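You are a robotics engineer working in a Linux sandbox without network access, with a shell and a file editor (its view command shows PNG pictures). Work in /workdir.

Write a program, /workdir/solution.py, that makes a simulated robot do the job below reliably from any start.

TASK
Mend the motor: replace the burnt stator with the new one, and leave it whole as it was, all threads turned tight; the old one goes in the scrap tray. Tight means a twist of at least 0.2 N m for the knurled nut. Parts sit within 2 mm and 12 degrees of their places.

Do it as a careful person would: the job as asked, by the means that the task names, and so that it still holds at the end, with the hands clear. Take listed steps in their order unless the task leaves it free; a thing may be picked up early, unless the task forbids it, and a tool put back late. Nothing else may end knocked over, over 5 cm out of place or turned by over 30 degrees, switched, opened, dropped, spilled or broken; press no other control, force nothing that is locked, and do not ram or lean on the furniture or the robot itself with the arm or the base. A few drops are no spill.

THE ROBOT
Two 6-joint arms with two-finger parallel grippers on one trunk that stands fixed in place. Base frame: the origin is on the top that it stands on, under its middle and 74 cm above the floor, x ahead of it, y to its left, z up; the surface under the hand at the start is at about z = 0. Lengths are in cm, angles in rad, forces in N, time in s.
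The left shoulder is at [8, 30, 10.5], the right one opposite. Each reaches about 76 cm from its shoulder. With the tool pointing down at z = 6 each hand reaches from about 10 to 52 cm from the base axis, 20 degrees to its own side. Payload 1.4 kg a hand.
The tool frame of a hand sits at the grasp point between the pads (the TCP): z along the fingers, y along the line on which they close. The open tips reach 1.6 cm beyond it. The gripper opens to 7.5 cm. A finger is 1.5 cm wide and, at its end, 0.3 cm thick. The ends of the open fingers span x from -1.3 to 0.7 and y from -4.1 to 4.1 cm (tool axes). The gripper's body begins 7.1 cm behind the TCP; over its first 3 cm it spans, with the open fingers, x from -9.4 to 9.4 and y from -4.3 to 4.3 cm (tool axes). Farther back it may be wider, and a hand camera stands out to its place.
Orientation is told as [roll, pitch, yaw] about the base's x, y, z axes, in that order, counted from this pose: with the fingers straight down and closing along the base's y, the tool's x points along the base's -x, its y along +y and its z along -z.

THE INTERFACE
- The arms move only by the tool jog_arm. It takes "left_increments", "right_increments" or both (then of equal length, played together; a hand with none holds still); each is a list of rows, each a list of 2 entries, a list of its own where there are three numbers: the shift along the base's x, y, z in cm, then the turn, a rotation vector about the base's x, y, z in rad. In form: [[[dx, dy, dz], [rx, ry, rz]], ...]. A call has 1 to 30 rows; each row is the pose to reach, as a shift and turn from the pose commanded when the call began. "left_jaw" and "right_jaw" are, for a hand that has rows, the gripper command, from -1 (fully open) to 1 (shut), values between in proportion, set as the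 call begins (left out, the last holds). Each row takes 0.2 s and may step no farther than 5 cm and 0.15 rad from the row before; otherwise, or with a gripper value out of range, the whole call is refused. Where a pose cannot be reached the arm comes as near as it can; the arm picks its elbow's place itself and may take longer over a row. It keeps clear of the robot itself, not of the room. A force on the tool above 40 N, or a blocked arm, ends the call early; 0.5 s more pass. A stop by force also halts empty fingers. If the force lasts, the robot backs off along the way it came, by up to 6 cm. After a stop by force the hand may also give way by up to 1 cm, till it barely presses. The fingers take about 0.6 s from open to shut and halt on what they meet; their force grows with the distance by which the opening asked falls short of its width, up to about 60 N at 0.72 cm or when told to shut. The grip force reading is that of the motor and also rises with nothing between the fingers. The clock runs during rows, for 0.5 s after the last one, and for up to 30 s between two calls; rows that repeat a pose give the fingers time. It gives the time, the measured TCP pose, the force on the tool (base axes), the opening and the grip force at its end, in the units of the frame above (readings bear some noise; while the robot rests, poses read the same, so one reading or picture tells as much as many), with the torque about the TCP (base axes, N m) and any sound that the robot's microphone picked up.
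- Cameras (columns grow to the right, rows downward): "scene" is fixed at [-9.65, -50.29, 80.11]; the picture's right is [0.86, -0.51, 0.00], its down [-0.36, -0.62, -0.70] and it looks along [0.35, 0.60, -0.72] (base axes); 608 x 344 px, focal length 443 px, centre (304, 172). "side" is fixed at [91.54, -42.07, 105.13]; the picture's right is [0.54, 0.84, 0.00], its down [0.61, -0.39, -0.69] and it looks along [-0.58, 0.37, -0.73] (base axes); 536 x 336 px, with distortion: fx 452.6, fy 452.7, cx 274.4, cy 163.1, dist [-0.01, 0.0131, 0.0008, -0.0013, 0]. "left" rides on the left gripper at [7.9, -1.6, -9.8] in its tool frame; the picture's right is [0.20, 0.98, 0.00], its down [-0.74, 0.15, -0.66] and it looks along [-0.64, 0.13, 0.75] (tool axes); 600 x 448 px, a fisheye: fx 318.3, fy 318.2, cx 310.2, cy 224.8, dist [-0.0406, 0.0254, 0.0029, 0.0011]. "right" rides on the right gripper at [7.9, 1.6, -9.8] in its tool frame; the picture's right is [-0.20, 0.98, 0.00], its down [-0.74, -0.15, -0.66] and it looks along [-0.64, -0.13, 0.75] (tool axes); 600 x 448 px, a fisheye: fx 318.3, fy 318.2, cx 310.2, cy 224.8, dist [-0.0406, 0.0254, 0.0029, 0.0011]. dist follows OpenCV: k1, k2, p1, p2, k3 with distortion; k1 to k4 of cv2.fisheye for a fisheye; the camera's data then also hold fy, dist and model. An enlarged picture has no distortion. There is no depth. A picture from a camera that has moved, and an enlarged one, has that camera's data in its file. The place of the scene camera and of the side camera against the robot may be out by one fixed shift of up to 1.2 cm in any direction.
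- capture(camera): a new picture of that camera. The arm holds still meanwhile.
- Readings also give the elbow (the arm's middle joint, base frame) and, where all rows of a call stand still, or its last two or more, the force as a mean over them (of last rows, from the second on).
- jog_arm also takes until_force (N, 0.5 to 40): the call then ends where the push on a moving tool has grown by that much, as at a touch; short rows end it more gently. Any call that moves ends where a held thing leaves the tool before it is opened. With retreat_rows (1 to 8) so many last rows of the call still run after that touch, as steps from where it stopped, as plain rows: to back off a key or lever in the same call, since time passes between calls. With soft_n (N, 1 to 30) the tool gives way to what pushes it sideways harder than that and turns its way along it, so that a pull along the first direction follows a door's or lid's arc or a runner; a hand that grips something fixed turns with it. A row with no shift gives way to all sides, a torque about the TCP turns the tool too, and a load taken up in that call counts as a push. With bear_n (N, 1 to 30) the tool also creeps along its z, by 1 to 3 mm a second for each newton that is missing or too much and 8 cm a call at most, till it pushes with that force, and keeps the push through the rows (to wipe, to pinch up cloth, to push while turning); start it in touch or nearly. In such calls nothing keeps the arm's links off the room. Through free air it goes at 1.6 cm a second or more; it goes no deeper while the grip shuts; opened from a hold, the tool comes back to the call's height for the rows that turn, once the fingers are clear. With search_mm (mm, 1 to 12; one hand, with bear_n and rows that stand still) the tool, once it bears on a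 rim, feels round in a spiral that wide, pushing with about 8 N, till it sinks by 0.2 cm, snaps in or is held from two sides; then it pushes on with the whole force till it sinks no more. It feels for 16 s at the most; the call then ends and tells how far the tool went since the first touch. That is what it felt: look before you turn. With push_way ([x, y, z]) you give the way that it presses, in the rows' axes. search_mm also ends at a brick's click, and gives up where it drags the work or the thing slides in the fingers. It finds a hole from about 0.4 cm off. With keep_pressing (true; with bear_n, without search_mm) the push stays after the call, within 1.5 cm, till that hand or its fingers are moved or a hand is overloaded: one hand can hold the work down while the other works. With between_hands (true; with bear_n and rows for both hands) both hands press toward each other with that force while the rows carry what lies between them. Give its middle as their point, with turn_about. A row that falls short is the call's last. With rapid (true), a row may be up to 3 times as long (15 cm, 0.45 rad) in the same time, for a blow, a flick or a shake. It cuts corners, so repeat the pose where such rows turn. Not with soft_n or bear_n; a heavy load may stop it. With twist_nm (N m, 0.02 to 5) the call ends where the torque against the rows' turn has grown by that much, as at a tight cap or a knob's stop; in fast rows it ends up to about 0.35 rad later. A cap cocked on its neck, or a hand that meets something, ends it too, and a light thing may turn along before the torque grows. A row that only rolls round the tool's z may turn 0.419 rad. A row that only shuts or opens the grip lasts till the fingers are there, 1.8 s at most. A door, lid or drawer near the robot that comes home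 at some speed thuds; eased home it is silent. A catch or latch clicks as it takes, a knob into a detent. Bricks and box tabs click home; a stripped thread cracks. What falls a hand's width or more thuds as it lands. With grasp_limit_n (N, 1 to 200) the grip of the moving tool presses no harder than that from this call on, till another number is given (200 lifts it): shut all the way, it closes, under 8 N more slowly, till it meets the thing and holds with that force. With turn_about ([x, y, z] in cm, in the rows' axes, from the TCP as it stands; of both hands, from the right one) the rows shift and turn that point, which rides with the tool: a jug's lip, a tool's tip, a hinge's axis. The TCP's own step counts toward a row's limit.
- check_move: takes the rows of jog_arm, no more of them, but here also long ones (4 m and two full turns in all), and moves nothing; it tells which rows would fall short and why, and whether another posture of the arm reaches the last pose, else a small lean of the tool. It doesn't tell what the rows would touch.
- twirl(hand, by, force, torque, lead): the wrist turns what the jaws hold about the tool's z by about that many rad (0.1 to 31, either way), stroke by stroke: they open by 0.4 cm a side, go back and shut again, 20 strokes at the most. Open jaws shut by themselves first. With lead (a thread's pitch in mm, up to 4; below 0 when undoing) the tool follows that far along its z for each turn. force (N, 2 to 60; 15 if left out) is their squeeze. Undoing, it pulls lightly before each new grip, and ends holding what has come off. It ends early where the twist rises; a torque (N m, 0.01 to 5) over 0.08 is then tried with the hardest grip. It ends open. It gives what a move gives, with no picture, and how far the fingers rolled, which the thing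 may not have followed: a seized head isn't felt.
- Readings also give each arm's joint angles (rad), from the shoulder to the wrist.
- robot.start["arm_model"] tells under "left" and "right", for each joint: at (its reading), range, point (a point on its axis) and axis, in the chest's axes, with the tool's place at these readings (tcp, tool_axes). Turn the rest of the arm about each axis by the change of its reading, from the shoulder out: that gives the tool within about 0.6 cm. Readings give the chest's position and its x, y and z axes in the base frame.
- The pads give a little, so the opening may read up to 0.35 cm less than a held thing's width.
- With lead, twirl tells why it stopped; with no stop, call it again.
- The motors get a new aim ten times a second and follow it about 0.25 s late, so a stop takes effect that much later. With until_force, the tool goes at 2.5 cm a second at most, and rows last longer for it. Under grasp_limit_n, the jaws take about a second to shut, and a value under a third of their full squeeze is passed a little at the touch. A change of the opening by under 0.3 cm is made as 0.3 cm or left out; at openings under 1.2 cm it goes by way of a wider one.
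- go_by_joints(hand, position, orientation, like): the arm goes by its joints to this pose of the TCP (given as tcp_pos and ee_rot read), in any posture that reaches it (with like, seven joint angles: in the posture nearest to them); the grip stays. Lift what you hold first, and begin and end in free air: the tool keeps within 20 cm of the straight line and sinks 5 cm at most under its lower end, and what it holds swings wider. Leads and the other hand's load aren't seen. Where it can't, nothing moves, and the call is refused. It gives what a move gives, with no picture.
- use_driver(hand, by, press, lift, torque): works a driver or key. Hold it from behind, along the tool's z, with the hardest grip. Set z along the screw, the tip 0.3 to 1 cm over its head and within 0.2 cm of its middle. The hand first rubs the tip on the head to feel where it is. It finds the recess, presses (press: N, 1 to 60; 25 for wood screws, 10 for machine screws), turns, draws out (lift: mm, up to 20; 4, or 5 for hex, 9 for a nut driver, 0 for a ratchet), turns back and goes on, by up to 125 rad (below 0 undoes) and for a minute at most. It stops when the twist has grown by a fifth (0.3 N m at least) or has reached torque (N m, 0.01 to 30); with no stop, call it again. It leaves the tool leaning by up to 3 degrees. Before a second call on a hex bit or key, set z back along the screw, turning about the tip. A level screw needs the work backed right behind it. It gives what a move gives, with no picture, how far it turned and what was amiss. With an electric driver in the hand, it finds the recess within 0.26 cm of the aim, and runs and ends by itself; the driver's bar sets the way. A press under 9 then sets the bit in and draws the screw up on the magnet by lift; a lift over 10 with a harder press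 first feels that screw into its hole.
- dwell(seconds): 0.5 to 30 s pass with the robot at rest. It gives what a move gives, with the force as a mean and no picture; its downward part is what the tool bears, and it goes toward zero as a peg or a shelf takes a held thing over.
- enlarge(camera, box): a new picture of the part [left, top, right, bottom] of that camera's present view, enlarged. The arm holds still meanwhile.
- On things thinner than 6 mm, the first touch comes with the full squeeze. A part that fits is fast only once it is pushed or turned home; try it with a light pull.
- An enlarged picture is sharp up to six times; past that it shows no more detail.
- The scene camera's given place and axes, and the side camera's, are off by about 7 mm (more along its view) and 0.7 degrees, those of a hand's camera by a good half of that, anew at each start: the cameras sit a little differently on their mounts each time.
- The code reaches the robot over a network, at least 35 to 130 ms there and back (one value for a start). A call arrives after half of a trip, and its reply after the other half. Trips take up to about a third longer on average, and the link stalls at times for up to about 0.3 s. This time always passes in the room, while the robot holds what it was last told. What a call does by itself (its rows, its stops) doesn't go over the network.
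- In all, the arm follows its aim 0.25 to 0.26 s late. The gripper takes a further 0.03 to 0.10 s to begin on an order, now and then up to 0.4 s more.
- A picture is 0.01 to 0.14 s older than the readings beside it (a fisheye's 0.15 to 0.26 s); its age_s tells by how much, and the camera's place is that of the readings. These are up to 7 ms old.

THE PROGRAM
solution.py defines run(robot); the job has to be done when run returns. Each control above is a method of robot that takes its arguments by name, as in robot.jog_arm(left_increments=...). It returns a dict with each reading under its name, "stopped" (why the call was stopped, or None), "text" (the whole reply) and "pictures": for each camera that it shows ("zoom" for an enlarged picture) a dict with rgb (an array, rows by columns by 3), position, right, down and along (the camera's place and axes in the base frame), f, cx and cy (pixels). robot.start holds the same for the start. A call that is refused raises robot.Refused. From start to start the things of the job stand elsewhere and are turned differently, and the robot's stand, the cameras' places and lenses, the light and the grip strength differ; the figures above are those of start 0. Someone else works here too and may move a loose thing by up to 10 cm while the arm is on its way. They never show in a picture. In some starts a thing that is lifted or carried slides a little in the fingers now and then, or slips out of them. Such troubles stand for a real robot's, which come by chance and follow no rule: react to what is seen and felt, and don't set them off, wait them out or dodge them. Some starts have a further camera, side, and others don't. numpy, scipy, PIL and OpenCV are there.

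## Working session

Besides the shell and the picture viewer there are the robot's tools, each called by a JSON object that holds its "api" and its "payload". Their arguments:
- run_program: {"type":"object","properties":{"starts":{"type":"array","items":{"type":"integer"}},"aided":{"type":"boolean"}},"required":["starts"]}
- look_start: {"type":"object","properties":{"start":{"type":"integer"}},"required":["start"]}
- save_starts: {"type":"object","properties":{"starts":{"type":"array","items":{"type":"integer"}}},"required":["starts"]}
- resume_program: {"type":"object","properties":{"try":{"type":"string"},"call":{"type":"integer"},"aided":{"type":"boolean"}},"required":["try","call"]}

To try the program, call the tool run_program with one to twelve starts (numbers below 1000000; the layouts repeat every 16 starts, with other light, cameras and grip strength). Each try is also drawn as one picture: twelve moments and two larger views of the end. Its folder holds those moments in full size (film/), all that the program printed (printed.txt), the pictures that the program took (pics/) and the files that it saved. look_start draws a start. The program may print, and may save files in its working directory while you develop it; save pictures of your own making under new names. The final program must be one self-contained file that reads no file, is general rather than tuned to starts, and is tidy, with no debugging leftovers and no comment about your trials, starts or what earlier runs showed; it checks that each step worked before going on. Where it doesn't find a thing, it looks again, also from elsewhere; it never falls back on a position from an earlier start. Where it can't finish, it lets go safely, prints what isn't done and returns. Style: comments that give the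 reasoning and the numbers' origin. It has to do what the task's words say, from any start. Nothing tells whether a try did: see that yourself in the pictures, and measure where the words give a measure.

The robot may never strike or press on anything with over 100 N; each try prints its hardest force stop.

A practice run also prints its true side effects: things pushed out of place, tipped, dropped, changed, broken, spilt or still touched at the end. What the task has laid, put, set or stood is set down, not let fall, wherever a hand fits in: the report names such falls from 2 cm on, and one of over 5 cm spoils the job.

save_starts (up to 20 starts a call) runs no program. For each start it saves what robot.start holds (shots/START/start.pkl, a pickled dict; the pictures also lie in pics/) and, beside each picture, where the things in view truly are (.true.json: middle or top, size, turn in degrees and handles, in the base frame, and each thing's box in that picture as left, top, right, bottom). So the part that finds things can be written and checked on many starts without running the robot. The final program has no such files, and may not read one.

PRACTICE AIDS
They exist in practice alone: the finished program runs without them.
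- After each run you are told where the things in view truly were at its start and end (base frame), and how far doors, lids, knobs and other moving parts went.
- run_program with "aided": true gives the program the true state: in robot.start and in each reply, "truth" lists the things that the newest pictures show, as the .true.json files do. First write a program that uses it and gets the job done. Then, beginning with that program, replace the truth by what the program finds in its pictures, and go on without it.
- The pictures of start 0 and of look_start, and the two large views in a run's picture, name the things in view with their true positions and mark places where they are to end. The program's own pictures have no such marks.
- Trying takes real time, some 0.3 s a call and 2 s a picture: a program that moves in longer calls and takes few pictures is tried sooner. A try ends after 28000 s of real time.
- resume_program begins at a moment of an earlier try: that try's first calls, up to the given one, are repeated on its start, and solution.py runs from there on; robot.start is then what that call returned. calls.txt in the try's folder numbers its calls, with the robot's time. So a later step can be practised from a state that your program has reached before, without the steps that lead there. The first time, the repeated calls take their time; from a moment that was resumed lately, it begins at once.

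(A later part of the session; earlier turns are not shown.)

```bash
cd /workdir; cat dev/src/20_view*; cat dev/src/25_models*
```

```text
CHANNELS = {"light": (1 / 3, 1 / 3, 1 / 3), "b": (0, 0, 1), "blue": (0, -1, 1), "red": (1, -1, 0)}


def tint(rgb):
    """Red and blue against green, as shares of the brightness."""
    return (rgb[..., [0, 2]] - rgb[..., 1:2]) / (rgb.mean(-1, keepdims=True) + 10)


class View:
    """A picture with its lens and the camera's pose in the base frame."""

    def __init__(self, pic):
        self.rgb = cv2.GaussianBlur(np.asarray(pic["rgb"], np.float32), (0, 0), 0.7)
        self.h, self.w = self.rgb.shape[:2]
        axes = np.column_stack([pic["right"], pic["down"], pic["along"]])
        self.pose = Pose(Rotation.from_matrix(axes).as_matrix(), pic["position"])
        self.f = np.array([pic["f"], pic.get("fy", pic["f"])], float)
        self.c = np.array([pic["cx"], pic["cy"]], float) - 0.5
        # The radial distortion of a fixed camera is under a pixel; only a fisheye's matters.
        self.k = np.array(pic["dist"], float) if pic.get("model") == "fisheye" else None
        self.mixes = {"rgb": self.rgb}
        self.clear = self.rgb.copy()  # the same with the robot's own fingers blacked out

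    def shrunk(self, factor):
        """The same view with fewer pixels."""
        if factor > 0.9:
            return self
        small = copy(self)
        small.w, small.h = round(self.w * factor), round(self.h * factor)
        factors = np.array([small.w / self.w, small.h / self.h])
        small.f, small.c = self.f * factors, (self.c + 0.5) * factors - 0.5
        small.rgb = small.clear = cv2.resize(self.rgb, (small.w, small.h), interpolation=cv2.INTER_AREA)
        small.mixes = {"rgb": small.rgb}
        return small

    def channel(self, name):
        if name not in self.mixes:
            self.mixes[name] = self.rgb @ np.array(CHANNELS[name], np.float32)
        return self.mixes[name]

    def stretch(self, angle):
        k, a = self.k, angle * angle
        return 1 + a * (k[0] + a * (k[1] + a * (k[2] + a * k[3])))

    def pix(self, X):
        """Pixels of points given in the camera's frame."""
        if self.k is None:
            return X[..., :2] / np.maximum(X[..., 2:], 1e-3) * self.f + self.c
        r = np.maximum(np.hypot(X[..., 0], X[..., 1]), 1e-9)
        angle = np.arctan2(r, X[..., 2])
        return X[..., :2] * (angle * self.stretch(angle) / r)[..., None] * self.f + self.c

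    def rays(self, uv):
        """Unit rays of pixels, in the camera's frame."""
        xy = (np.asarray(uv, float) - self.c) / self.f
        if self.k is None:
            return unit(np.concatenate([xy, np.ones_like(xy[..., :1])], -1))
        angle = r = np.maximum(np.linalg.norm(xy, axis=-1), 1e-9)
        for _ in range(8):
            angle = r / self.stretch(angle)
        return np.concatenate([xy * (np.sin(angle) / r)[..., None], np.cos(angle)[..., None]], -1)

    def inside(self, uv, margin=3):
        return ((uv > margin) & (uv < np.array([self.w, self.h]) - 1 - margin)).all(-1)

    def colours(self, X):
        """Colours at a table of points given in the camera's frame; black outside the picture."""
        uv = self.pix(X)
        return sample(self.clear, uv) * (self.inside(uv) & (X[..., 2] > 0))[..., None]

    def black_out(self, X):
        cv2.fillConvexPoly(self.clear, cv2.convexHull(self.pix(X).astype(np.int32)), (0, 0, 0))


def sample(image, uv):
    uv = uv.astype(np.float32)
    return cv2.remap(image, uv[..., 0], uv[..., 1], cv2.INTER_LINEAR, borderMode=cv2.BORDER_REPLICATE)


class Edge:
    """Points X with tangents D on a thing's outline. Seen from the camera the tangents run
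    anticlockwise round it; sign tells whether the channel rises (+1) or falls (-1) outward."""

    def __init__(self, curve, channel="rgb", sign=0):
        self.X, self.D = curve
        self.channel, self.sign = channel, sign

    def without(self, mask):
        return Edge((self.X[~mask], self.D[~mask]), self.channel, self.sign)

    def project(self, view, T):
        uv = view.pix(T(self.X))
        t = unit(view.pix(T(self.X + 0.01 * self.D)) - uv)
        return uv, np.c_[-t[:, 1], t[:, 0]]


def arc(r, z, n=48, mid=0.0, half=np.pi, centre=(0, 0)):
    a = mid + half * (2 * (np.arange(n) + 0.5) / n - 1)
    return (np.c_[centre[0] + r * np.cos(a), centre[1] + r * np.sin(a), np.full(n, float(z))],
            np.c_[-np.sin(a), np.cos(a), np.zeros(n)])


def line(a, b, n=16):
    a, b = np.array(a, float), np.array(b, float)
    return a + ((np.arange(n) + 0.5) / n)[:, None] * (b - a), np.tile(unit(b - a), (n, 1))


def behind(X, eye, r, z0, z1):
    """Which points an upright cylinder on the z axis hides from the eye."""
    d = eye - X
    dz = np.where(np.abs(d[:, 2]) < 1e-6, 1e-6, d[:, 2])
    ta, tb = (z0 - X[:, 2]) / dz, (z1 - X[:, 2]) / dz
    lo, hi = np.maximum(np.minimum(ta, tb), 0), np.minimum(np.maximum(ta, tb), 1)
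    t = np.clip(-(X[:, :2] * d[:, :2]).sum(1) / np.maximum((d[:, :2] ** 2).sum(1), 1e-9), lo, hi)
    return (hi > lo) & (np.linalg.norm(X[:, :2] + t[:, None] * d[:, :2], axis=1) < r)


def snap(view, edge, uv, normal, reach):
    """Offset along each normal to the best step in the edge's channel, and that step's height."""
    s = np.arange(-reach - 1, reach + 1.01, 0.5)
    profile = sample(view.channel(edge.channel), uv[:, None] + s[None, :, None] * normal[:, None])
    d = profile[:, 2:] - profile[:, :-2]
    d = np.linalg.norm(d, axis=2) / np.sqrt(3) if d.ndim == 3 else d * edge.sign if edge.sign else np.abs(d)
    s = s[1:-1]
    peak = (d[:, 1:-1] >= d[:, :-2]) & (d[:, 1:-1] > d[:, 2:])
    score = np.where(peak, d[:, 1:-1], 0) * np.exp(-0.5 * (s[1:-1] / reach) ** 2)
    rows, i = np.arange(len(uv)), score.argmax(1) + 1
    a, b, c = d[rows, i - 1], d[rows, i], d[rows, i + 1]
    return s[i] + np.clip(0.25 * (a - c) / np.minimum(a - 2 * b + c, -1e-9), -0.5, 0.5), score.max(1)


def slopes(view, channel, signed, blur):
    """Gradient directions, weighted 0..1 by strength; as doubled angles where the sign is open."""
    key = (channel, signed, blur)
    if key not in view.mixes:
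        image = view.channel(channel)
        image = cv2.GaussianBlur(image, (0, 0), blur if signed else 1.0)
        gx, gy = cv2.Sobel(image, -1, 1, 0, scale=1 / 8), cv2.Sobel(image, -1, 0, 1, scale=1 / 8)
        if signed:
            field = np.dstack([gx, gy]) / (np.hypot(gx, gy) + 3 / blur)[..., None]
        else:
            tensor = [np.atleast_3d(m).mean(2) for m in (gx * gx - gy * gy, 2 * gx * gy, gx * gx + gy * gy)]
            tensor = cv2.GaussianBlur(np.dstack(tensor), (0, 0), blur)
            field = tensor[..., :2] / (tensor[..., 2:] + 4 / blur)
        view.mixes[key] = field.astype(np.float32)
    return view.mixes[key]


def slide(view, edges, T, span, blur):
    """Slide a projected outline over the picture by up to span pixels. Gives the best match
    (0..1) and the pose swung about the camera so that it lies there."""
    steps = np.arange(-(span // blur), span // blur + 1) * blur
    total, count = np.zeros((len(steps), len(steps)), np.float32), 0
    edges = [e for e in edges if len(e.X)]
    for edge in edges:
        uv, n = edge.project(view, T)
        field = slopes(view, edge.channel, bool(edge.sign), blur)
        n = n * edge.sign if edge.sign else np.c_[n[:, 0] ** 2 - n[:, 1] ** 2, 2 * n[:, 0] * n[:, 1]]
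        for (u, v), way in zip(np.rint(uv).astype(int), n.astype(np.float32)):
            cols, rows = u + steps, v + steps
            ci, ri = np.flatnonzero((cols >= 0) & (cols < view.w)), np.flatnonzero((rows >= 0) & (rows < view.h))
            if len(ci) and len(ri):
                patch = field[rows[ri[0]]:rows[ri[-1]] + 1:blur, cols[ci[0]]:cols[ci[-1]] + 1:blur]
                total[ri[0]:ri[-1] + 1, ci[0]:ci[-1] + 1] += patch @ way
        count += len(uv)
    row, col = np.unravel_index(total.argmax(), total.shape)
    middle = np.mean([view.pix(T(e.X)).mean(0) for e in edges], axis=0)
    a, b = view.rays(middle), view.rays(middle + [steps[col], steps[row]])
    return total.max() / count, Pose(rot(np.cross(a, b))) @ T


def fit(view, outline, T, prior, reaches):
    """Refine a thing's pose T in the camera's frame until its outline lies on the picture's edges.
    outline(eye) gives the visible edges and prior(T) the departures from what is known otherwise,
    in standard deviations. Gives the pose and the share of the outline's points that agree."""
    for reach in reaches:
        edges = [e for e in outline(T.inv.p) if len(e.X)]
        X = np.vstack([e.X for e in edges])
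        goal, normal, valid = [], [], []
        for edge in edges:
            uv, n = edge.project(view, T)
            offset, height = snap(view, edge, uv, n, reach)
            goal.append(uv + offset[:, None] * n)
            normal.append(n)
            valid.append(view.inside(uv) & (height > 2.5))
        goal, normal, valid = np.vstack(goal), np.vstack(normal), np.concatenate(valid)

        def misses(P):
            # Neighbouring points err alike, so each counts as if it were good to 1.2 pixels only.
            return np.r_[((view.pix(P(X)) - goal) * normal).sum(1) / 1.2, prior(P)]

        for _ in range(4):
            r = misses(T)
            J = np.column_stack([(misses(T.moved(d)) - r) / 1e-4 for d in 1e-4 * np.eye(6)])
            w = np.ones(len(r))
            w[:len(X)] = valid / (1 + (r[:len(X)] / (0.2 * reach)) ** 2)
            T = T.moved(np.linalg.solve(J.T @ (w[:, None] * J) + 1e-3 * np.eye(6), -J.T @ (w * r)))
    return T, np.mean(valid & (np.abs(misses(T)[:len(X)]) < 0.9))


def about_one(reach, step):
    return 1 + np.arange(-round(reach / step), round(reach / step) + 1) * step


def match(view, outline, guesses, spread, sigma, scales=(1.0,), fine=False):
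    """Find a thing that lies within spread (cm) of a guess across the view, and at one of these
    multiples of its distance. sigma is the doubt of its place (along its own axes), its lean and
    its turn about z."""
    def refined(starts, span, blur, reaches):
        ranked = [slide(view, outline(T.inv.p), T, span, blur) + (guess,) for T, guess in starts]
        found = []
        for _, T, guess in sorted(ranked, key=lambda r: -r[0])[:4]:
            def prior(P):
                turn = rotvec(guess.R.T @ P.R)
                return np.r_[guess.inv(P.p) / sigma[0], turn[:2] / sigma[1], turn[2] / sigma[2]]

            found.append(fit(view, outline, T, prior, reaches) + (guess,))
        return max(found, key=lambda r: r[1])

    span = int(spread * view.f[0] / np.linalg.norm(guesses[0].p)) + 2
    blur = int(np.clip(span / 25, 1, 6))
    T, agreement, guess = refined([(Pose(g.R, g.p * scale), g) for g in guesses for scale in scales],
                                  span, blur, (2 * blur + 3, blur + 3, 3, 2, 2))
    if fine:
        # One edge of a chamfer is easily taken for the other, which is an error of up to 6 % in size.
        # So all distances are tried round the one on this line of sight that suits the guess best.
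        ray, aim = guess.R.T @ T.p / sigma[0], guess.R.T @ guess.p / sigma[0]
        scales = ray @ aim / (ray @ ray) * about_one(0.07, 0.01)
        middle = T(np.vstack([e.X for e in outline(T.inv.p)]).mean(0))
        starts = [(Pose(guess.R @ spin((guess.inv @ T).yaw), T.p + (scale - 1) * middle), guess) for scale in scales]
        T, agreement, _ = refined(starts, 12, 1, (3, 2, 2))
    return T, agreement


# ---- What the things look like. All sizes (cm) were measured on enlarged pictures. ----

TIP = 10.0  # height of the shaft's tip
PLATE = np.array([5.5, 6.5, 1.2])  # half length, half width and height of the motor's plate
TRAY = np.array([6.5, 5.5, 2.2])  # the same of the scrap tray
FLOOR = 0.4  # height of the tray's floor
FINGER = 1.6  # the fingertips lie this far beyond the TCP


def plate_outline(eye):
    """The blue plate's four screws and those sides whose silhouette is their chamfer."""
    edges = [Edge(arc(0.425, 1.3, 12, centre=(4.6 * i, 5.6 * j)), "b", 1) for i in (-1, 1) for j in (-1, 1)]
    for k in range(4):
        n, half = spin(k * np.pi / 2)[:, 0], PLATE[k % 2]
        along = np.cross(UP, n) * (PLATE[1 - k % 2] - 0.5)
        out, z = max([(half - 0.15, 1.2), (half, 1.05), (half, 0.15)],
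                     key=lambda corner: (corner[0] - eye @ n) / (eye[2] - corner[1]))
        if z > 1:
            edges.append(Edge(line(n * out - along + UP * z, n * out + along + UP * z, 24), "blue", -1))
    return [e.without(behind(e.X, eye, 3.0, 1.2, 8.4) | behind(e.X, eye, 1.5, 1.2, 10.6)) for e in edges]


def motor_outline(eye):
    """The whole motor: the plate, the nut's far rim and the inner rim of the bell's top."""
    near = heading(eye)
    return plate_outline(eye) + [Edge(arc(1.36, 10.5, 16, near + np.pi, 1.4)),
                                 Edge(arc(2.18, 8.3, 16, near, 1.2), "light", 1)]


def finger_outline(opening, eye):
    """Outer edge and rounded end of both fingers, in the tool's frame."""
    edges = []
    for s in (-1, 1):
        a, b = (0.60, s * (opening / 2 + 0.562), 0.07), (0.585, s * (opening / 2 + 0.367), 1.22)
        edges.append(Edge(line(b, a) if s < 0 else line(a, b), "light", 1))
        centre = np.array([0.50, s * (opening / 2 + 0.176), 1.445])
        ray = unit(centre - eye)
        side = unit(np.array([0, 1.0, 0]) - ray * ray[1])
        tip = np.cross(side, ray)
        tip *= np.sign(tip[2])
        t = s * np.linspace(-0.2, 0.9, 8)[:, None]
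        edges.append(Edge((centre + 0.16 * (np.cos(t) * tip + np.sin(t) * side), np.sin(t) * tip - np.cos(t) * side),
                          "light", 1))
    return edges


def finger_points(opening, side):
    """Points round one finger, in the tool's frame: a wedge that hangs from a long bar."""
    backs = {0: -0.7, 1.2: -1.8, 2.5: -2.9, 4: -4.2, 5.5: -5.5, 6.5: -9.4, 8.5: -9.4}  # by height over the tip
    return np.array([(x, side * (opening / 2 + y), FINGER - h) for h, back in backs.items()
                     for x in np.linspace(0.8, back, 4) for y in (0, min(0.4 + 0.3 * h, 2.6))])


@lru_cache(None)
def hand_points(opening):
    """Points round both fingers and the gripper's body."""
    body = [(x, y, z) for x in np.linspace(-9.4, 9.4, 9) for y in np.linspace(-4.3, 4.3, 5) for z in (-7.1, -10.1)]
    return np.vstack([finger_points(opening, -1), finger_points(opening, 1), body])


class Part:
    """A round part. Its frame lies in the middle of its underside, z along the hole."""

    def __init__(self, name, radius, height, seat, grip, arcs, face, colour, gates=(TIP,)):
        self.name, self.radius, self.height = name, radius, height
        self.seat = seat  # height of its underside in the whole motor
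        self.grip = grip  # height of the fingertips over its underside
        self.arcs = arcs  # edges: radius, height, middle (0 = towards the eye) and half span
        self.face = face  # inner and outer radius of its plainest ring, seen from above
        self.colour = colour  # a radius on its top, and a test for the tint there
        self.gates = gates  # heights of its underside at which a hole has to find a peg
        self.place = None  # where it was last seen or left
        self.home = None  # where it belongs

    def body(self):
        """Points round both rims."""
        return np.vstack([arc(self.radius, z, 12)[0] for z in (0, self.height)])

    def outline(self, eye):
        near = heading(eye)
        return [Edge(arc(r, z, int(8 + 8 * half), near + mid, half)) for r, z, mid, half in self.arcs]

    def agreement(self, view, outline, T):
        """How well the picture bears out a pose. Glare and blur shift edges by 0.2 mm, so it is
        judged at 50 pixels per cm."""
        coarse = view.shrunk(50 * T.p[2] / view.f[0])
        return fit(coarse, outline, T, lambda P: T.to(P) / 0.02, (2,))[1] * self.coloured(view, T)

    def coloured(self, view, T):
        radius, test = self.colour
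        return test(*np.median(tint(view.colours(T(arc(radius, self.height - 0.1)[0])[None]))[0], axis=0))

    def unhidden(self, outline, shaft):
        """An outline less what the shaft hides, whose tip is so far over the part's underside."""
        if shaft < self.height:
            return outline
        return lambda eye: [e.without(behind(e.X, eye, 0.43, self.height, shaft)) for e in outline(eye)]

    def turn(self, view, T):
        """By how much it is turned against this pose; a plain ring does not show that."""
        return 0.0

    def find(self, view, guesses, spread, sigma, scales=(1.0,), shaft=0.0):
        """Pose in the camera's frame, and how well the outline agrees."""
        outline = self.unhidden(self.outline, shaft)
        T, _ = match(view, outline, guesses, spread, sigma, scales, fine=True)
        T = T @ Pose(spin(-(guesses[0].inv @ T).yaw))
        return T @ Pose(spin(self.turn(view, T))), self.agreement(view, outline, T)


class Bell(Part):
    """A can with six spokes. Its x axis points between two of them."""

    def __init__(self):
        arcs = [(2.855, 4.3, 0, 1.4), (2.855, 4.3, np.pi, 1.2), (2.18, 4.3, 0, 1.4), (2.18, 4.3, np.pi, 1.2),
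                (2.905, 3.545, 0, 1.0), (2.905, 0.035, 0, 1.0), (1.2, 4.3, np.pi, 1.3), (0.75, 4.3, 0, np.pi)]
        # Its bearing meets the shaft's tip, and its can the stator, when its rim is at about 6.6.
        super().__init__("bell", 2.9, 4.3, 4.05, 1.3, arcs, (2.18, 2.87), (2.5, lambda red, blue: blue > 0.4),
                         (TIP, 6.6))

    def turn(self, view, T):
        X = arc(1.7, 4.1, 180)[0]
        purple = view.colours(T(X[None]))[0] @ CHANNELS["blue"]
        return np.angle(-purple @ np.exp(6j * np.arctan2(X[:, 1], X[:, 0]))) / 6


class Stator(Part):
    """Twelve pole shoes round a steel hub. Its x axis points to the keyway and the white dot."""

    def __init__(self, name, test):
        # The bore first passes the shaft's tip, then the tube whose top is at 6.45.
        super().__init__(name, 2.4, 2.2, 4.3, 0.45, [], (0.8, 1.17), (1.65, test), (TIP, 6.45))

    def outline(self, eye):
        return [Edge(arc(1.17, 2.2, 40), "light", -1), Edge(arc(0.8, 2.2, 30), "light", 1)]

    def keyed_outline(self, eye):
        edges = [Edge(arc(1.17, 2.2, 40), "light", -1), Edge(arc(0.8, 2.2, 30, np.pi, 2.6), "light", 1),
                 Edge(arc(0.24, 2.19, 10, heading(eye) + np.pi, 1.8, (2.045, 0)), "light", -1)]
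        for R in map(spin, np.arange(12) * np.pi / 6):
            if R[:, 0] @ unit(eye * [1, 1, 0]) > 0.5:
                edges += [Edge(line(R @ [2.33, -0.4, z], R @ [2.33, 0.4, z], 6)) for z in (0.245, 1.9)]
        return edges

    def turn(self, view, T):
        """The key's side is where the dot is white all over and the hub, at the keyway, is dark."""
        dot = view.colours(T(np.array([arc(2.045, 2.19, 180, np.pi, centre=c)[0] for c in arc(0.14, 0, 6)[0]])))
        keyway = view.colours(T(arc(0.93, 2.2, 180, np.pi)[0][None]))[0].mean(1)
        return ((np.sort(dot.min(2), axis=0)[:3].mean(0) - 0.5 * keyway).argmax() + 0.5) * np.pi / 90

    def find(self, view, guesses, spread, sigma, scales=(1.0,), shaft=0.0):
        first, _ = super().find(view, guesses, spread, sigma, scales, shaft)

        def prior(P):
            return np.r_[first.inv(P.p) / np.minimum(sigma[0], 0.3),
                         rotvec(first.R.T @ P.R) / [sigma[1], sigma[1], 0.1]]

        outline = self.unhidden(self.keyed_outline, shaft)
        T, _ = fit(view, outline, first, prior, (6, 4, 3, 2, 2))
        return T, self.agreement(view, outline, T)


def ring(name, radius, height, seat, hole, chamfer, test):
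    """A plain ring; its outer edges are broken by 0.05."""
    arcs = [(radius - 0.05, height, 0, np.pi), (radius, height - 0.05, 0, 1.9), (radius, 0.04, 0, 1.1),
            (hole + chamfer, height, 0, np.pi), (hole, height - chamfer, 0, np.pi)]
    return Part(name, radius, height, seat, 0.25, arcs, (hole + chamfer / 2, radius - 0.03), (0.85, test))


def make_parts():
    nut = ring("nut", 1.4, 1.3, 9.2, 0.44, 0.1, lambda red, blue: max(abs(red), abs(blue)) < 0.35)
    collar = ring("collar", 1.302, 0.9, 8.3, 0.426, 0.082, lambda red, blue: red > 0.6)
    spacer = ring("spacer", 1.053, 1.0, 6.5, 0.426, 0.082, lambda red, blue: red < 0.6 and blue < 0)
    burnt = Stator("burnt stator", lambda red, blue: red < 0.35)
    new = Stator("new stator", lambda red, blue: red >= 0.35)
    return nut, collar, Bell(), spacer, burnt, new
```

```bash
cd /workdir; cat dev/dbg2.py dev/build.py dev/lg.sh dev/pv.py; python3 dev/build.py dev; ls runs | tail -5
```

```text
import pickle as _pk, time as _time, os as _os
np.set_printoptions(suppress=True,linewidth=200,precision=2)
_S={'truth':[],'calls':0,'clock':0,'pic':0}
def note(*a):
    with open('log.txt','a') as f: print(f"[{_S['calls']} {_S['clock']:.0f}s]",*[f'{x:.2f}' if isinstance(x,float) else x for x in a],file=f)
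def truth(part):
    name=getattr(part,'name',part)
    for t in _S['truth']:
        if name in t['name'] and 'centre' in t: return f"| true {t['centre'][:2]} z{t['centre'][2]-getattr(part,'height',0)/2:.2f} y{t['yaw']} t{t['tilt']}"
    return ''
def jog_note(h,rows,o):
    r=h.reply;s=h.side;P=h.pose
    extra=[(k,v) for k,v in r.items() if not k.startswith(('left','right','chest','stopped')) and k not in('clock','stopped','text','pictures','truth')]
    note('      jog',s[0],len(rows),np.array(rows[-1][:3]),'tips',P(UP*FINGER),'yaw',round(np.degrees(P.yaw)),'lag',h.lag,'F',r[s+'_force'],'T',r[s+'_wrist_torque'],'o',r[s+'_opening'],r['stopped'] or '',extra or '')
class Spy:
    def __init__(self,robot):
        self.robot=robot;self.start=robot.start;self.Refused=robot.Refused
        if RESUME: self.start=_blob()['start']
        s=self.start;_S['start']={k:v for k,v in s.items() if k not in('pictures','truth','text')}
        _S['start']['pictures']={c:dict(s['pictures'][c],rgb=np.zeros_like(s['pictures'][c]['rgb'])) for c in('left','right')}
    def __getattr__(self,name):
        def call(**k):
            r=getattr(self.robot,name)(**k);_S['calls']+=1;_S['clock']=r.get('clock',_S['clock'])
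            if r.get('pictures'): _S['truth']=r.get('truth',[])
            return r
        return call
def _state(job):
    H=[{k:(v if k!='part' else v and v.name) for k,v in vars(h).items() if k in('mount','told','error','lag','hold','part','points','axes','at','limits','home','base')} for h in job.hands]
    b=job.bench;pose=lambda P:P and (P.R,P.p)
    for h in H:
        for k in('mount','told','hold','home'): h[k]=pose(h[k])
    return dict(H=H,busy=job.busy and job.busy.side,parts=[(pose(p.place),pose(p.home)) for p in b.parts],motor=pose(b.motor),tray=pose(b.tray),calls=_S['calls'],
        maps={k:getattr(b,k).astype(np.float16 if k in('free','from_leaflet') else bool) for k in('bare','white','free','from_leaflet')},start=_S['start'])
def dev_save(job,left):
    import zlib
    open(f'state{left}.pk','wb').write(zlib.compress(_pk.dumps(_state(job))));note('SAVED',left)
RESUME=None
def _blob():
    import zlib,base64
    return _pk.loads(zlib.decompress(base64.b85decode(RESUME[1])))
def _record(cls):
    inner=cls.find
    def find(self,view,guesses,*a,**k):
        out=inner(self,view,guesses,*a,**k)
        if type(self) is cls:
            with open('finds.pk','ab') as f: _pk.dump(dict(call=_S['calls'],name=self.name,guesses=[(g.R,g.p) for g in guesses],a=a,k=k,T=(out[0].R,out[0].p),agreement=out[1],pose=(view.pose.R,view.pose.p),truth=truth(self)),f)
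        return out
    cls.find=find
_record(Part);_record(Stator)
def dev_steps(job,steps):
    if not RESUME: return steps
    left=RESUME[0];s=_blob();pose=lambda t:t and Pose(*t);b=job.bench
    for h,d in zip(job.hands,s['H']):
        for k,v in d.items(): setattr(h,k,pose(v) if k in('mount','told','hold','home') else v)
    job.busy={'left':job.left,'right':job.right}.get(s['busy']);b.motor,b.tray=pose(s['motor']),pose(s['tray'])
    for p,(a,c) in zip(b.parts,s['parts']): p.place,p.home=pose(a),pose(c)
    for k,v in s['maps'].items(): setattr(b,k,v.astype(np.float32) if v.dtype!=bool else v)
    _S['calls']=s['calls']
    r=job.left.robot.dwell(seconds=0.5)
    for h in job.hands: h.take(r)
    return steps[len(steps)-left:]


"""build.py dev [run_dir left] | final"""
import sys,glob,re,base64,py_compile
src=''.join(open(f).read() for f in sorted(glob.glob('/workdir/dev/src/*.py')))
if sys.argv[1]=='final':
    src=''.join(l for l in src.splitlines(True) if not l.rstrip().endswith('#D'))
else:
    src+=open('/workdir/dev/dbg2.py').read()
    if len(sys.argv)>2:
        import zlib,pickle
        blob=open(f'/workdir/runs/{sys.argv[2]}/state{sys.argv[3]}.pk','rb').read()
        src+=f'\nRESUME=({int(sys.argv[3])},{base64.b85encode(blob)!r})\n'
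        print('resume at call',pickle.loads(zlib.decompress(blob))['calls'])
open('/workdir/solution.py','w').write(src);py_compile.compile('/workdir/solution.py',doraise=True);print(len(src.splitlines()),'lines')
#!/bin/bash
# lg.sh run 'from-pattern' nlines [exclude]
sed -n "/$2/,\$p" /workdir/runs/$1/log.txt | grep -v -E "${4:-      jog|SAVED}" | sed 's/  */ /g; s/\[("left joints.*//; s/\[ /[/g' | cut -c1-${5:-170} | head -${3:-30}
"""pv.py cols scale run:call ..."""
import sys;sys.path.insert(0,'/workdir/dev');sys.path.insert(1,'/workdir')
from vw import *
cols,scale=int(sys.argv[1]),float(sys.argv[2]);ims=[]
for a in sys.argv[3:]:
    r,cs=a.split(':')
    for c in cs.split(','):
        im=np.array(Image.open(picpath(r,int(c))).convert('RGB'));im=cv2.resize(im,None,fx=scale,fy=scale,interpolation=cv2.INTER_AREA)
        cv2.putText(im,r+':'+c,(3,12),0,0.4,(255,255,0));ims.append(im)
save(ims,cols=cols)
1677 lines
013_start15
013_start3
013_start4
013_start6
013_start8
```

{"api": "run_program", "payload": {"starts": [5,15,6,1], "aided": true}}

```text
start 5: the program ran to its end; ended at 909 s after 758 calls; force stops 0; side effects: none; picture: runs/014_start5/film.png
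truly, at the start (base frame, cm): new stator middle [37.3, 4.8, 1.1], turned 90.0 degrees; brass spacer middle [36.0, 18.0, 7.0], turned -90.0 degrees; purple rotor bell middle [36.0, 18.0, 6.1], turned -90.0 degrees; red collar middle [36.0, 18.0, 8.7], turned -90.0 degrees; knurled nut middle [36.0, 18.0, 9.8], turned -90.0 degrees; burnt stator middle [36.0, 18.0, 5.4], turned -90.0 degrees; mend scrap top [37.9, -10.3, 0.4], turned -8.0 degrees; leaflet middle [56.2, 24.2, 13.3], turned -91.0 degrees; scrap tray middle [37.9, -10.3, 1.1], turned -8.0 degrees
truly, at the end (base frame, cm): new stator middle [36.0, 18.0, 5.4], turned -89.0 degrees; brass spacer middle [36.0, 18.0, 7.0], turned -91.0 degrees; purple rotor bell middle [36.0, 18.0, 6.2], turned -93.0 degrees; red collar middle [36.0, 18.0, 8.7], turned -94.0 degrees; knurled nut middle [36.0, 18.0, 9.8], turned 81.0 degrees; burnt stator middle [37.7, -10.5, 1.5], turned -120.0 degrees; mend scrap top [37.9, -10.3, 0.4], turned -8.0 degrees; leaflet middle [56.2, 24.2, 13.3], turned -91.0 degrees; scrap tray middle [37.9, -10.3, 1.1], turned -8.0 degrees

start 15: the program ran to its end; ended at 826 s after 695 calls; force stops 0; side effects: none; picture: runs/014_start15/film.png
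truly, at the start (base frame, cm): new stator middle [24.8, 21.0, 1.1], turned -124.0 degrees; brass spacer middle [36.0, 18.0, 7.0], turned -90.0 degrees; purple rotor bell middle [36.0, 18.0, 6.1], turned -90.0 degrees; red collar middle [36.0, 18.0, 8.7], turned -90.0 degrees; knurled nut middle [36.0, 18.0, 9.8], turned -90.0 degrees; burnt stator middle [36.0, 18.0, 5.4], turned -90.0 degrees; mend scrap top [38.2, -17.5, 0.4], turned -80.0 degrees; scrap tray middle [38.2, -17.5, 1.1], turned -80.0 degrees; leaflet middle [55.9, 21.9, 13.3], turned -101.0 degrees
truly, at the end (base frame, cm): new stator middle [36.0, 18.0, 5.4], turned -90.0 degrees; brass spacer middle [36.0, 18.0, 7.0], turned -95.0 degrees; purple rotor bell middle [36.0, 18.0, 6.1], turned -92.0 degrees; red collar middle [36.0, 18.0, 8.7], turned -94.0 degrees; knurled nut middle [36.0, 18.0, 9.8], turned 82.0 degrees; burnt stator middle [38.3, -17.6, 1.5], turned -149.0 degrees; mend scrap top [38.2, -17.5, 0.4], turned -80.0 degrees; scrap tray middle [38.2, -17.5, 1.1], turned -80.0 degrees; leaflet middle [55.9, 21.9, 13.3], turned -101.0 degrees

start 6: the program ran to its end; ended at 917 s after 778 calls; force stops 0; side effects: none; picture: runs/014_start6/film.png
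truly, at the start (base frame, cm): new stator middle [45.3, 12.4, 1.1], turned 69.0 degrees; brass spacer middle [36.0, 18.0, 7.0], turned -90.0 degrees; purple rotor bell middle [36.0, 18.0, 6.1], turned -90.0 degrees; red collar middle [36.0, 18.0, 8.7], turned -90.0 degrees; knurled nut middle [36.0, 18.0, 9.8], turned -90.0 degrees; burnt stator middle [36.0, 18.0, 5.4], turned -90.0 degrees; mend scrap top [41.1, -7.0, 0.4], turned 162.0 degrees; leaflet middle [60.9, 23.0, 13.3], turned -90.0 degrees; scrap tray middle [41.1, -7.0, 1.1], turned 162.0 degrees
truly, at the end (base frame, cm): new stator middle [36.0, 18.0, 5.4], turned -89.0 degrees; brass spacer middle [36.0, 18.0, 7.0], turned -91.0 degrees; purple rotor bell middle [36.0, 18.0, 6.2], turned -92.0 degrees; red collar middle [36.0, 18.0, 8.7], turned -94.0 degrees; knurled nut middle [36.0, 18.0, 9.8], turned 83.0 degrees; burnt stator middle [40.8, -7.6, 1.5], turned -149.0 degrees; mend scrap top [41.1, -7.0, 0.4], turned 162.0 degrees; scrap tray middle [41.1, -7.0, 1.1], turned 162.0 degrees; leaflet middle [60.9, 23.0, 13.3], turned -90.0 degrees

start 1: the program ran to its end; ended at 883 s after 741 calls; force stops 0; side effects: none; picture: runs/014_start1/film.png
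truly, at the start (base frame, cm): new stator middle [35.5, 25.0, 1.1], turned -179.0 degrees; brass spacer middle [31.0, 13.0, 7.0], turned -90.0 degrees; purple rotor bell middle [31.0, 13.0, 6.1], turned -90.0 degrees; red collar middle [31.0, 13.0, 8.7], turned -90.0 degrees; knurled nut middle [31.0, 13.0, 9.8], turned -90.0 degrees; burnt stator middle [31.0, 13.0, 5.4], turned -90.0 degrees; mend scrap top [27.8, -15.6, 0.4], turned 2.0 degrees; scrap tray middle [27.8, -15.6, 1.1], turned 2.0 degrees; leaflet middle [56.0, 10.4, 13.3], turned -91.0 degrees
truly, at the end (base frame, cm): new stator middle [31.0, 13.0, 5.4], turned -90.0 degrees; brass spacer middle [31.0, 13.0, 7.0], turned -91.0 degrees; purple rotor bell middle [31.0, 13.0, 6.1], turned -93.0 degrees; red collar middle [31.0, 13.0, 8.7], turned -94.0 degrees; knurled nut middle [31.0, 13.0, 9.8], turned 72.0 degrees; burnt stator middle [27.0, -16.0, 1.5], turned -150.0 degrees; mend scrap top [27.8, -15.6, 0.4], turned 2.0 degrees; scrap tray middle [27.8, -15.6, 1.1], turned 2.0 degrees
```

```bash
cd /workdir; for r in 5 15 6 1; do echo == $r; cat runs/014_start$r/printed.txt; grep -E "SLIPPED|SEEK|FAILED|STRAIN|TWIST True|SEATED|  red|tray |heard" runs/014_start$r/log.txt | cut -c1-200; done
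```

```text
== 5
[23 26s] tray 0.8763877 [ 37.4 -10.6   0. ] | true [37.9, -10.3] z1.10 y-8.0 t0
[23 26s] SEEK new stator [35.92 17.62  0.  ]
[301 407s] tray 0 None | true [37.9, -10.3] z1.10 y-8.0 t0
[305 419s] tray 0.8333923 [ 37.4 -10.4   0. ] | true [37.9, -10.3] z1.10 y-8.0 t0
[322 440s]   red 849 1.00
[402 511s] SEATED? new stator [ 0.02  0.   -0.04] -0.02
[452 553s] SEATED? spacer [ 0.01 -0.    0.  ] 0.00
[524 602s] SEATED? bell [0.01 0.03 0.08] -1.18
[563 635s] SEATED? collar [0.02 0.01 0.02] -0.00
[746 889s] STRAIN [0.2, 0.29, 0.34, 0.33, 0.36]
[746 889s] TWIST True 0.36 0.03
[749 890s] SEATED? nut [0.03 0.01 0.08] 0.00
[749 890s] tray 0 None | true [37.9, -10.3] z1.10 y-8.0 t0
[753 901s] tray 0.74767905 [ 37.6 -10.4   0. ] | true [37.9, -10.3] z1.10 y-8.0 t0
[755 904s] tray 0.817896 [ 37.8 -10.6   0. ] | true [37.9, -10.3] z1.10 y-8.0 t0
== 15
[23 26s] tray 0.9194875 [ 37.4 -18.6   0. ] | true [38.2, -17.5] z1.10 y-80.0 t0
[23 26s] SEEK new stator [35.97 17.43  0.  ]
[286 383s] tray 0 None | true [38.2, -17.5] z1.10 y-80.0 t0
[291 394s] tray 0.93433475 [ 37.6 -18.    0. ] | true [38.2, -17.5] z1.10 y-80.0 t0
[309 414s]   red 807 1.00
[387 472s] SEATED? new stator [ 0.05 -0.03  0.04] -0.01
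[432 508s] SEATED? spacer [ 0.01 -0.02  0.06] -0.00
[498 554s] SEATED? bell [-0.02  0.02  0.05] -1.39
[539 587s] SEATED? collar [0.01 0.03 0.06] 0.00
[684 809s] STRAIN [0.18, 0.33, 0.36, 0.45, 0.33]
[684 809s] TWIST True 0.45 0.02
[687 810s] SEATED? nut [0.02 0.02 0.05] 0.00
[687 810s] tray 0 None | true [38.2, -17.5] z1.10 y-80.0 t0
[691 820s] tray 0.9412784 [ 37.6 -18.    0. ] | true [38.2, -17.5] z1.10 y-80.0 t0
== 6
[24 26s] tray 0.82212436 [39.6 -9.6  0. ] | true [41.1, -7.0] z1.10 y162.0 t0
[24 26s] SEEK new stator [35.87 17.46  0.  ]
[289 393s] tray 0 None | true [41.1, -7.0] z1.10 y162.0 t0
[293 405s] tray 0.84920627 [40.2 -8.2  0. ] | true [41.1, -7.0] z1.10 y162.0 t0
[312 426s]   red 796 1.00
[332 452s] SEEK new stator [45.25 11.63  0.11]
[445 545s] SEATED? new stator [ 0.08 -0.01  0.02] 0.27
[489 583s] SEATED? spacer [ 0.   -0.04 -0.04] -0.00
[547 626s] SEATED? bell [ 0.01 -0.02 -0.04] -0.78
[599 664s] SEATED? collar [ 0.04 -0.01  0.08] -0.00
[768 900s] STRAIN [0.17, 0.27, 0.32, 0.36, 0.45]
[768 900s] TWIST True 0.45 0.03
[771 901s] SEATED? nut [-0.    0.03  0.09] -0.00
[771 901s] tray 0 None | true [41.1, -7.0] z1.10 y162.0 t0
[775 911s] tray 0.8571897 [40.2 -8.   0. ] | true [41.1, -7.0] z1.10 y162.0 t0
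== 1
[24 28s] tray 0.9401513 [ 28.8 -14.6   0. ] | true [27.8, -15.6] z1.10 y2.0 t0
[24 28s] SEEK new stator [31.48 13.76  0.  ]
[300 405s] tray 0 None | true [27.8, -15.6] z1.10 y2.0 t0
[304 417s] tray 0.8912897 [ 28.  -14.8   0. ] | true [27.8, -15.6] z1.10 y2.0 t0
[322 437s]   red 735 1.00
[424 510s] SEATED? new stator [0.01 0.02 0.  ] 0.28
[472 552s] SEATED? spacer [ 0.01 -0.02  0.08] 0.00
[536 599s] SEATED? bell [-0.01 -0.07  0.03] -0.70
[580 635s] SEATED? collar [-0.02 -0.03  0.  ] -0.00
[731 866s] STRAIN [0.16, 0.36, 0.43, 0.45, 0.43]
[731 866s] TWIST True 0.45 0.05
[734 868s] SEATED? nut [ 0.01 -0.02  0.08] -0.00
[734 868s] tray 0 None | true [27.8, -15.6] z1.10 y2.0 t0
[738 878s] tray 0.9004861 [ 28.  -14.8   0. ] | true [27.8, -15.6] z1.10 y2.0 t0
```

View /workdir/runs/014_start15/film.png

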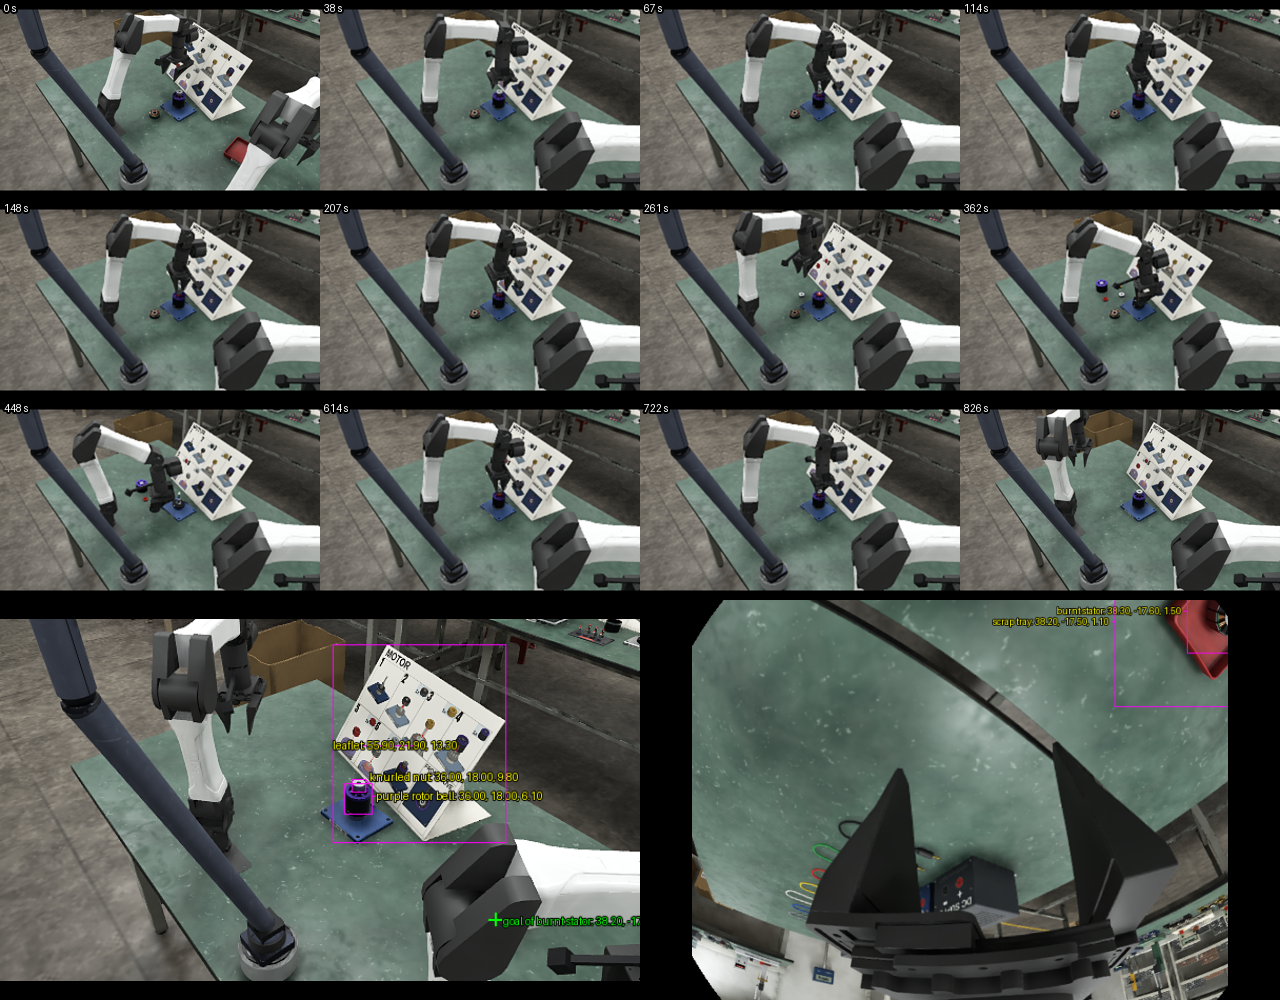

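```bash
cd /workdir; for r in 5 1; do echo == $r; sed -n '/START NUT/,$p' runs/014_start$r/log.txt | grep -E "jog l (2[0-9]|[0-9]) .*|STRAIN|TWIST" | grep -E "jog l 2[0-9]|STRAIN|TWIST|twist|torque" | sed 's/  */ /g; s/\[("left joints.*//; s/tips.*yaw/yaw/; s/lag \[[^]]*\]//' | cut -c1-190 | tail -22; done; sed -n '/TWIST False/,$p' runs/014_start5/log.txt | tail -42 | head -22 | sed 's/  */ /g; s/\[("left joints.*//' | cut -c1-200
```

```text
== 5
[686 787s] jog l 25 [-0.17 0.44 -0.06] yaw -115  F [-0.2, -0.2, -0.7] T [-0.03, 0.18, 0.11] o 2.58 
[686 787s] TWIST False 0 0.43
[688 794s] jog l 24 [ 0.16 -0.55 0. ] yaw 69  F [2.8, -0.9, 1.2] T [-0.07, -0.02, -0.04] o 4.79 
[693 802s] jog l 25 [ 0.04 0.46 -0.06] yaw -114  F [-1.8, 1.0, 0.5] T [-0.05, 0.39, 0.07] o 2.58 
[693 802s] TWIST False 0 0.34
[695 809s] jog l 24 [ 0.18 -0.7 0. ] yaw 69  F [0.8, 0.5, 0.1] T [-0.03, -0.03, -0.06] o 4.79 
[702 819s] jog l 25 [ 0.07 0.45 -0.06] yaw -114  F [-2.7, 2.6, 0.9] T [0.01, 0.27, 0.05] o 2.62 
[702 819s] TWIST False 0 0.27
[704 825s] jog l 24 [ 0.19 -0.56 0. ] yaw 69  F [-1.2, 0.1, -0.8] T [-0.05, -0.01, -0.07] o 4.79 
[711 836s] jog l 25 [-0.06 0.38 -0.06] yaw -115  F [2.8, -0.1, 0.3] T [0.03, 0.3, 0.07] o 2.65 
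[711 836s] TWIST False 0 0.24
[713 842s] jog l 24 [ 0.24 -0.51 0. ] yaw 69  F [0.2, 0.0, -0.6] T [-0.05, 0.01, -0.08] o 4.86 
[720 852s] jog l 25 [-0.05 0.68 -0.06] yaw -115  F [-4.5, 1.4, -0.6] T [0.05, 0.18, 0.08] o 2.65 
[720 852s] TWIST False 0 0.16
[722 859s] jog l 25 [ 0.41 -0.71 0.01] yaw 70  F [-1.3, -0.3, 0.2] T [-0.03, -0.05, -0.12] o 4.76 
[728 868s] jog l 25 [-0.09 0.22 -0.06] yaw -114  F [-5.0, 2.4, 0.2] T [-0.05, 0.06, 0.11] o 2.62 
[728 868s] TWIST False 0 0.12
[730 875s] jog l 24 [ 0.2 -0.41 0. ] yaw 69  F [-4.7, 1.6, -2.1] T [-0.07, -0.05, -0.04] o 4.79 
[736 880s] jog l 25 [-0.44 0.42 -0.06] yaw 56  F [0.0, 0.3, -0.4] T [0.05, 0.09, -0.11] o 2.58 stopped in row 3 (left hand): the torque grew by the amount asked; the commanded pose is now th
[746 889s] STRAIN [0.2, 0.29, 0.34, 0.33, 0.36]
[746 889s] TWIST True 0.36 0.03
[751 896s] jog l 20 [-13.21 26.55 3.09] yaw 40  F [2.7, 1.7, 1.6] T [0.08, 0.01, 0.08] o 4.79 
== 1
[671 767s] jog l 23 [ 0.16 0.36 -0.06] yaw -117  F [4.1, -1.2, 1.5] T [-0.08, 0.12, 0.07] o 2.62 
[671 767s] TWIST False 0 0.41
[673 773s] jog l 23 [-0.23 -0.64 0. ] yaw 52  F [-2.2, 0.5, -1.4] T [-0.04, 0.0, -0.02] o 4.83 
[680 783s] jog l 23 [ 0.27 0.25 -0.06] yaw -117  F [0.5, 0.1, 0.2] T [0.12, 0.24, 0.11] o 2.62 
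[680 783s] TWIST False 0 0.31
[682 789s] jog l 23 [-0.14 -0.46 0. ] yaw 52  F [2.7, -2.1, 0.5] T [-0.03, 0.0, -0.09] o 4.83 
[690 800s] jog l 23 [ 0.29 0.31 -0.06] yaw -118  F [-1.4, 2.0, 0.1] T [0.06, 0.06, 0.06] o 2.62 
[690 800s] TWIST False 0 0.27
[692 806s] jog l 23 [-0.16 -0.49 0. ] yaw 52  F [-1.6, 1.3, -0.6] T [0.02, -0.02, -0.02] o 4.79 
[699 816s] jog l 23 [ 0.32 0.43 -0.06] yaw -118  F [-2.0, 1.8, -0.2] T [-0.06, -0.08, 0.07] o 2.62 
[699 816s] TWIST False 0 0.22
[701 822s] jog l 23 [-0.22 -0.55 0. ] yaw 53  F [-2.7, 1.5, -2.0] T [-0.06, 0.03, -0.05] o 4.79 
[706 830s] jog l 23 [ 0.28 0.21 -0.06] yaw -117  F [2.3, -1.8, 1.3] T [0.16, 0.31, 0.05] o 2.62 
[706 830s] TWIST False 0 0.12
[708 837s] jog l 23 [-0.15 -0.54 0. ] yaw 52  F [-4.3, 3.2, -2.5] T [-0.04, -0.03, -0.03] o 4.83 
[714 846s] jog l 23 [ 0.23 0.31 -0.06] yaw -117  F [-0.1, 1.0, -0.2] T [0.04, 0.16, 0.19] o 2.62 
[714 846s] TWIST False 0 0.06
[716 853s] jog l 23 [-0.05 -0.59 0. ] yaw 52  F [0.1, -1.7, 0.4] T [0.02, -0.01, -0.08] o 4.79 
[721 857s] jog l 23 [ 0.21 0.25 -0.06] yaw 45  F [-0.1, 0.5, -0.3] T [0.13, 0.19, -0.1] o 2.59 stopped in row 3 (left hand): the torque grew by the amount asked; the commanded pose is now th
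[731 866s] STRAIN [0.16, 0.36, 0.43, 0.45, 0.43]
[731 866s] TWIST True 0.45 0.05
[736 874s] jog l 21 [-8.33 29.84 3.27] yaw 40  F [1.6, 0.8, 0.7] T [0.09, -0.01, 0.1] o 4.79 
[720 852s] TWIST False 0 0.16
[721 853s] jog l 2 [0. 0. 0.] tips [35.27 17.81 9.48] yaw -115 lag [0.21 0.01 0.21] F [-0.5, 0.8, -3.1] T [-0.1, -0.06, 0.02] o 4.76 
[722 859s] jog l 25 [ 0.41 -0.71 0.01] tips [36.08 17.32 9.7 ] yaw 70 lag [ 0.03 0.29 -0.01] F [-1.3, -0.3, 0.2] T [-0.03, -0.05, -0.12] o 4.76 
[723 859s] sight 0.98 [-0.05 -0.01 0.02] [-0.01 -0.07 0.65]
[724 859s] look nut 0.86 [35.96 17.6 9.32] [-0. 1.03] | true [36.0, 18.0] z9.25 y-73.0 t0
[725 860s] jog l 1 [-0.04 0.34 -0.15] tips [35.96 17.8 9.38] yaw 71 lag [0.07 0.16 0.18] F [3.1, -2.2, 1.5] T [-0.06, 0.03, -0.06] o 4.76 
[726 861s] jog l 1 [-0.05 -0.18 0.19] tips [35.92 17.69 9.48] yaw 71 lag [0.06 0.09 0.26] F [2.1, -1.3, 0.1] T [-0.03, 0.0, -0.01] o 4.76 
[727 862s] jog l 2 [0. 0. 0.] tips [36.07 17.77 9.6 ] yaw 71 lag [-0.07 0.01 0.14] F [2.1, -0.9, 0.8] T [0.11, 0.25, 0.01] o 2.62 
[728 868s] jog l 25 [-0.09 0.22 -0.06] tips [35.38 17.5 9.48] yaw -114 lag [ 0.28 -0.02 0.2 ] F [-5.0, 2.4, 0.2] T [-0.05, 0.06, 0.11] o 2.62 
[728 868s] TWIST False 0 0.12
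[729 869s] jog l 2 [0. 0. 0.] tips [35.49 17.51 9.5 ] yaw -114 lag [ 0.18 -0.03 0.18] F [1.2, 0.6, 0.0] T [-0.09, 0.05, 0.1] o 4.79 
[730 875s] jog l 24 [ 0.2 -0.41 0. ] tips [35.96 17.44 9.71] yaw 69 lag [ 0.13 0.14 -0.04] F [-4.7, 1.6, -2.1] T [-0.07, -0.05, -0.04] o 4.79 
[731 875s] sight 0.91 [0.23 0.03 0.01] [-0.21 -0.11 -0.61]
[732 875s] look nut 0.93 [36.14 17.61 9.23] [-0. 0.42] | true [36.0, 18.0] z9.15 y101.0 t0
[733 876s] jog l 1 [-0.17 0.2 -0.25] tips [36.1 17.69 9.3 ] yaw 70 lag [0.04 0.13 0.14] F [3.6, -0.9, 1.7] T [-0.03, 0.03, -0.04] o 4.79 
[734 876s] jog l 1 [-0.2 -0.07 0.18] tips [35.95 17.61 9.56] yaw 71 lag [0.01 0.13 0.07] F [6.6, -1.5, 1.6] T [-0.02, 0.01, -0.07] o 4.79 
[735 878s] jog l 2 [0. 0. 0.] tips [36.26 17.67 9.59] yaw 71 lag [-0.27 0.07 0.04] F [1.9, -1.3, 0.0] T [0.07, 0.17, -0.03] o 2.58 
[736 880s] jog l 25 [-0.44 0.42 -0.06] tips [36.24 17.51 9.58] yaw 56 lag [-0.27 0.07 0.04] F [0.0, 0.3, -0.4] T [0.05, 0.09, -0.11] o 2.58 stopped in row 3 (left hand): the torque grew by the amount 
[737 880s] jog l 1 [-0.01 -0.01 -0. ] tips [36.25 17.52 9.58] yaw 56 lag [-0.28 0.06 0.04] F [-0.6, -0.1, -0.1] T [0.07, 0.12, 0.21] o 2.58 
[739 882s] jog l 1 [-0.01 -0.01 -0. ] tips [36.23 17.49 9.58] yaw 54 lag [-0.27 0.07 0.04] F [-0.5, -0.9, 1.3] T [0.03, 0.1, 0.32] o 2.58 
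[741 884s] jog l 1 [-0.01 -0.01 -0. ] tips [36.24 17.5 9.58] yaw 52 lag [-0.28 0.05 0.04] F [-1.6, 0.1, 0.3] T [-0.03, -0.05, 0.4] o 2.58 
[743 886s] jog l 1 [-0.01 -0.01 -0. ] tips [36.23 17.51 9.58] yaw 51 lag [-0.29 0.03 0.04] F [-3.3, -0.7, -0.1] T [0.14, 0.08, 0.51] o 2.58 
```

```bash
cd /workdir; grep -n -E "^ *74[3-8]" runs/014_start5/calls.txt | cut -c1-200; cat > solution.py <<'EOF'
import numpy as np
def run(robot):
    def turn(a,**o):
        r=robot.jog_arm(left_increments=[[[0,0,0],[0,0,a]]],**o)
        d=robot.dwell(seconds=0.5)
        print(a, 'jog',r['left_wrist_torque'][2],'rest',d['left_wrist_torque'][2],'yaw',d['left_ee_rot'][2],'o',d['left_opening'],d['left_gripper_force'],r['stopped'],[ (k,v) for k,v in r.items() if 'heard' in k or 'sound' in k])
    print('reverse')
    for i in range(16): turn(0.03)
    print('forward 60')
    robot.jog_arm(left_increments=[[[0,0,0],[0,0,0]]]*2,left_jaw=1,grasp_limit_n=200)
    for i in range(24): turn(-0.04)
    print('reverse')
    for i in range(20): turn(0.03)
EOF
```

```text
743:743 886.0 s jog_arm
744:744 887.1 s dwell
745:745 887.8 s jog_arm
746:746 888.9 s dwell
747:747 890.1 s jog_arm
748:748 890.1 s capture
```

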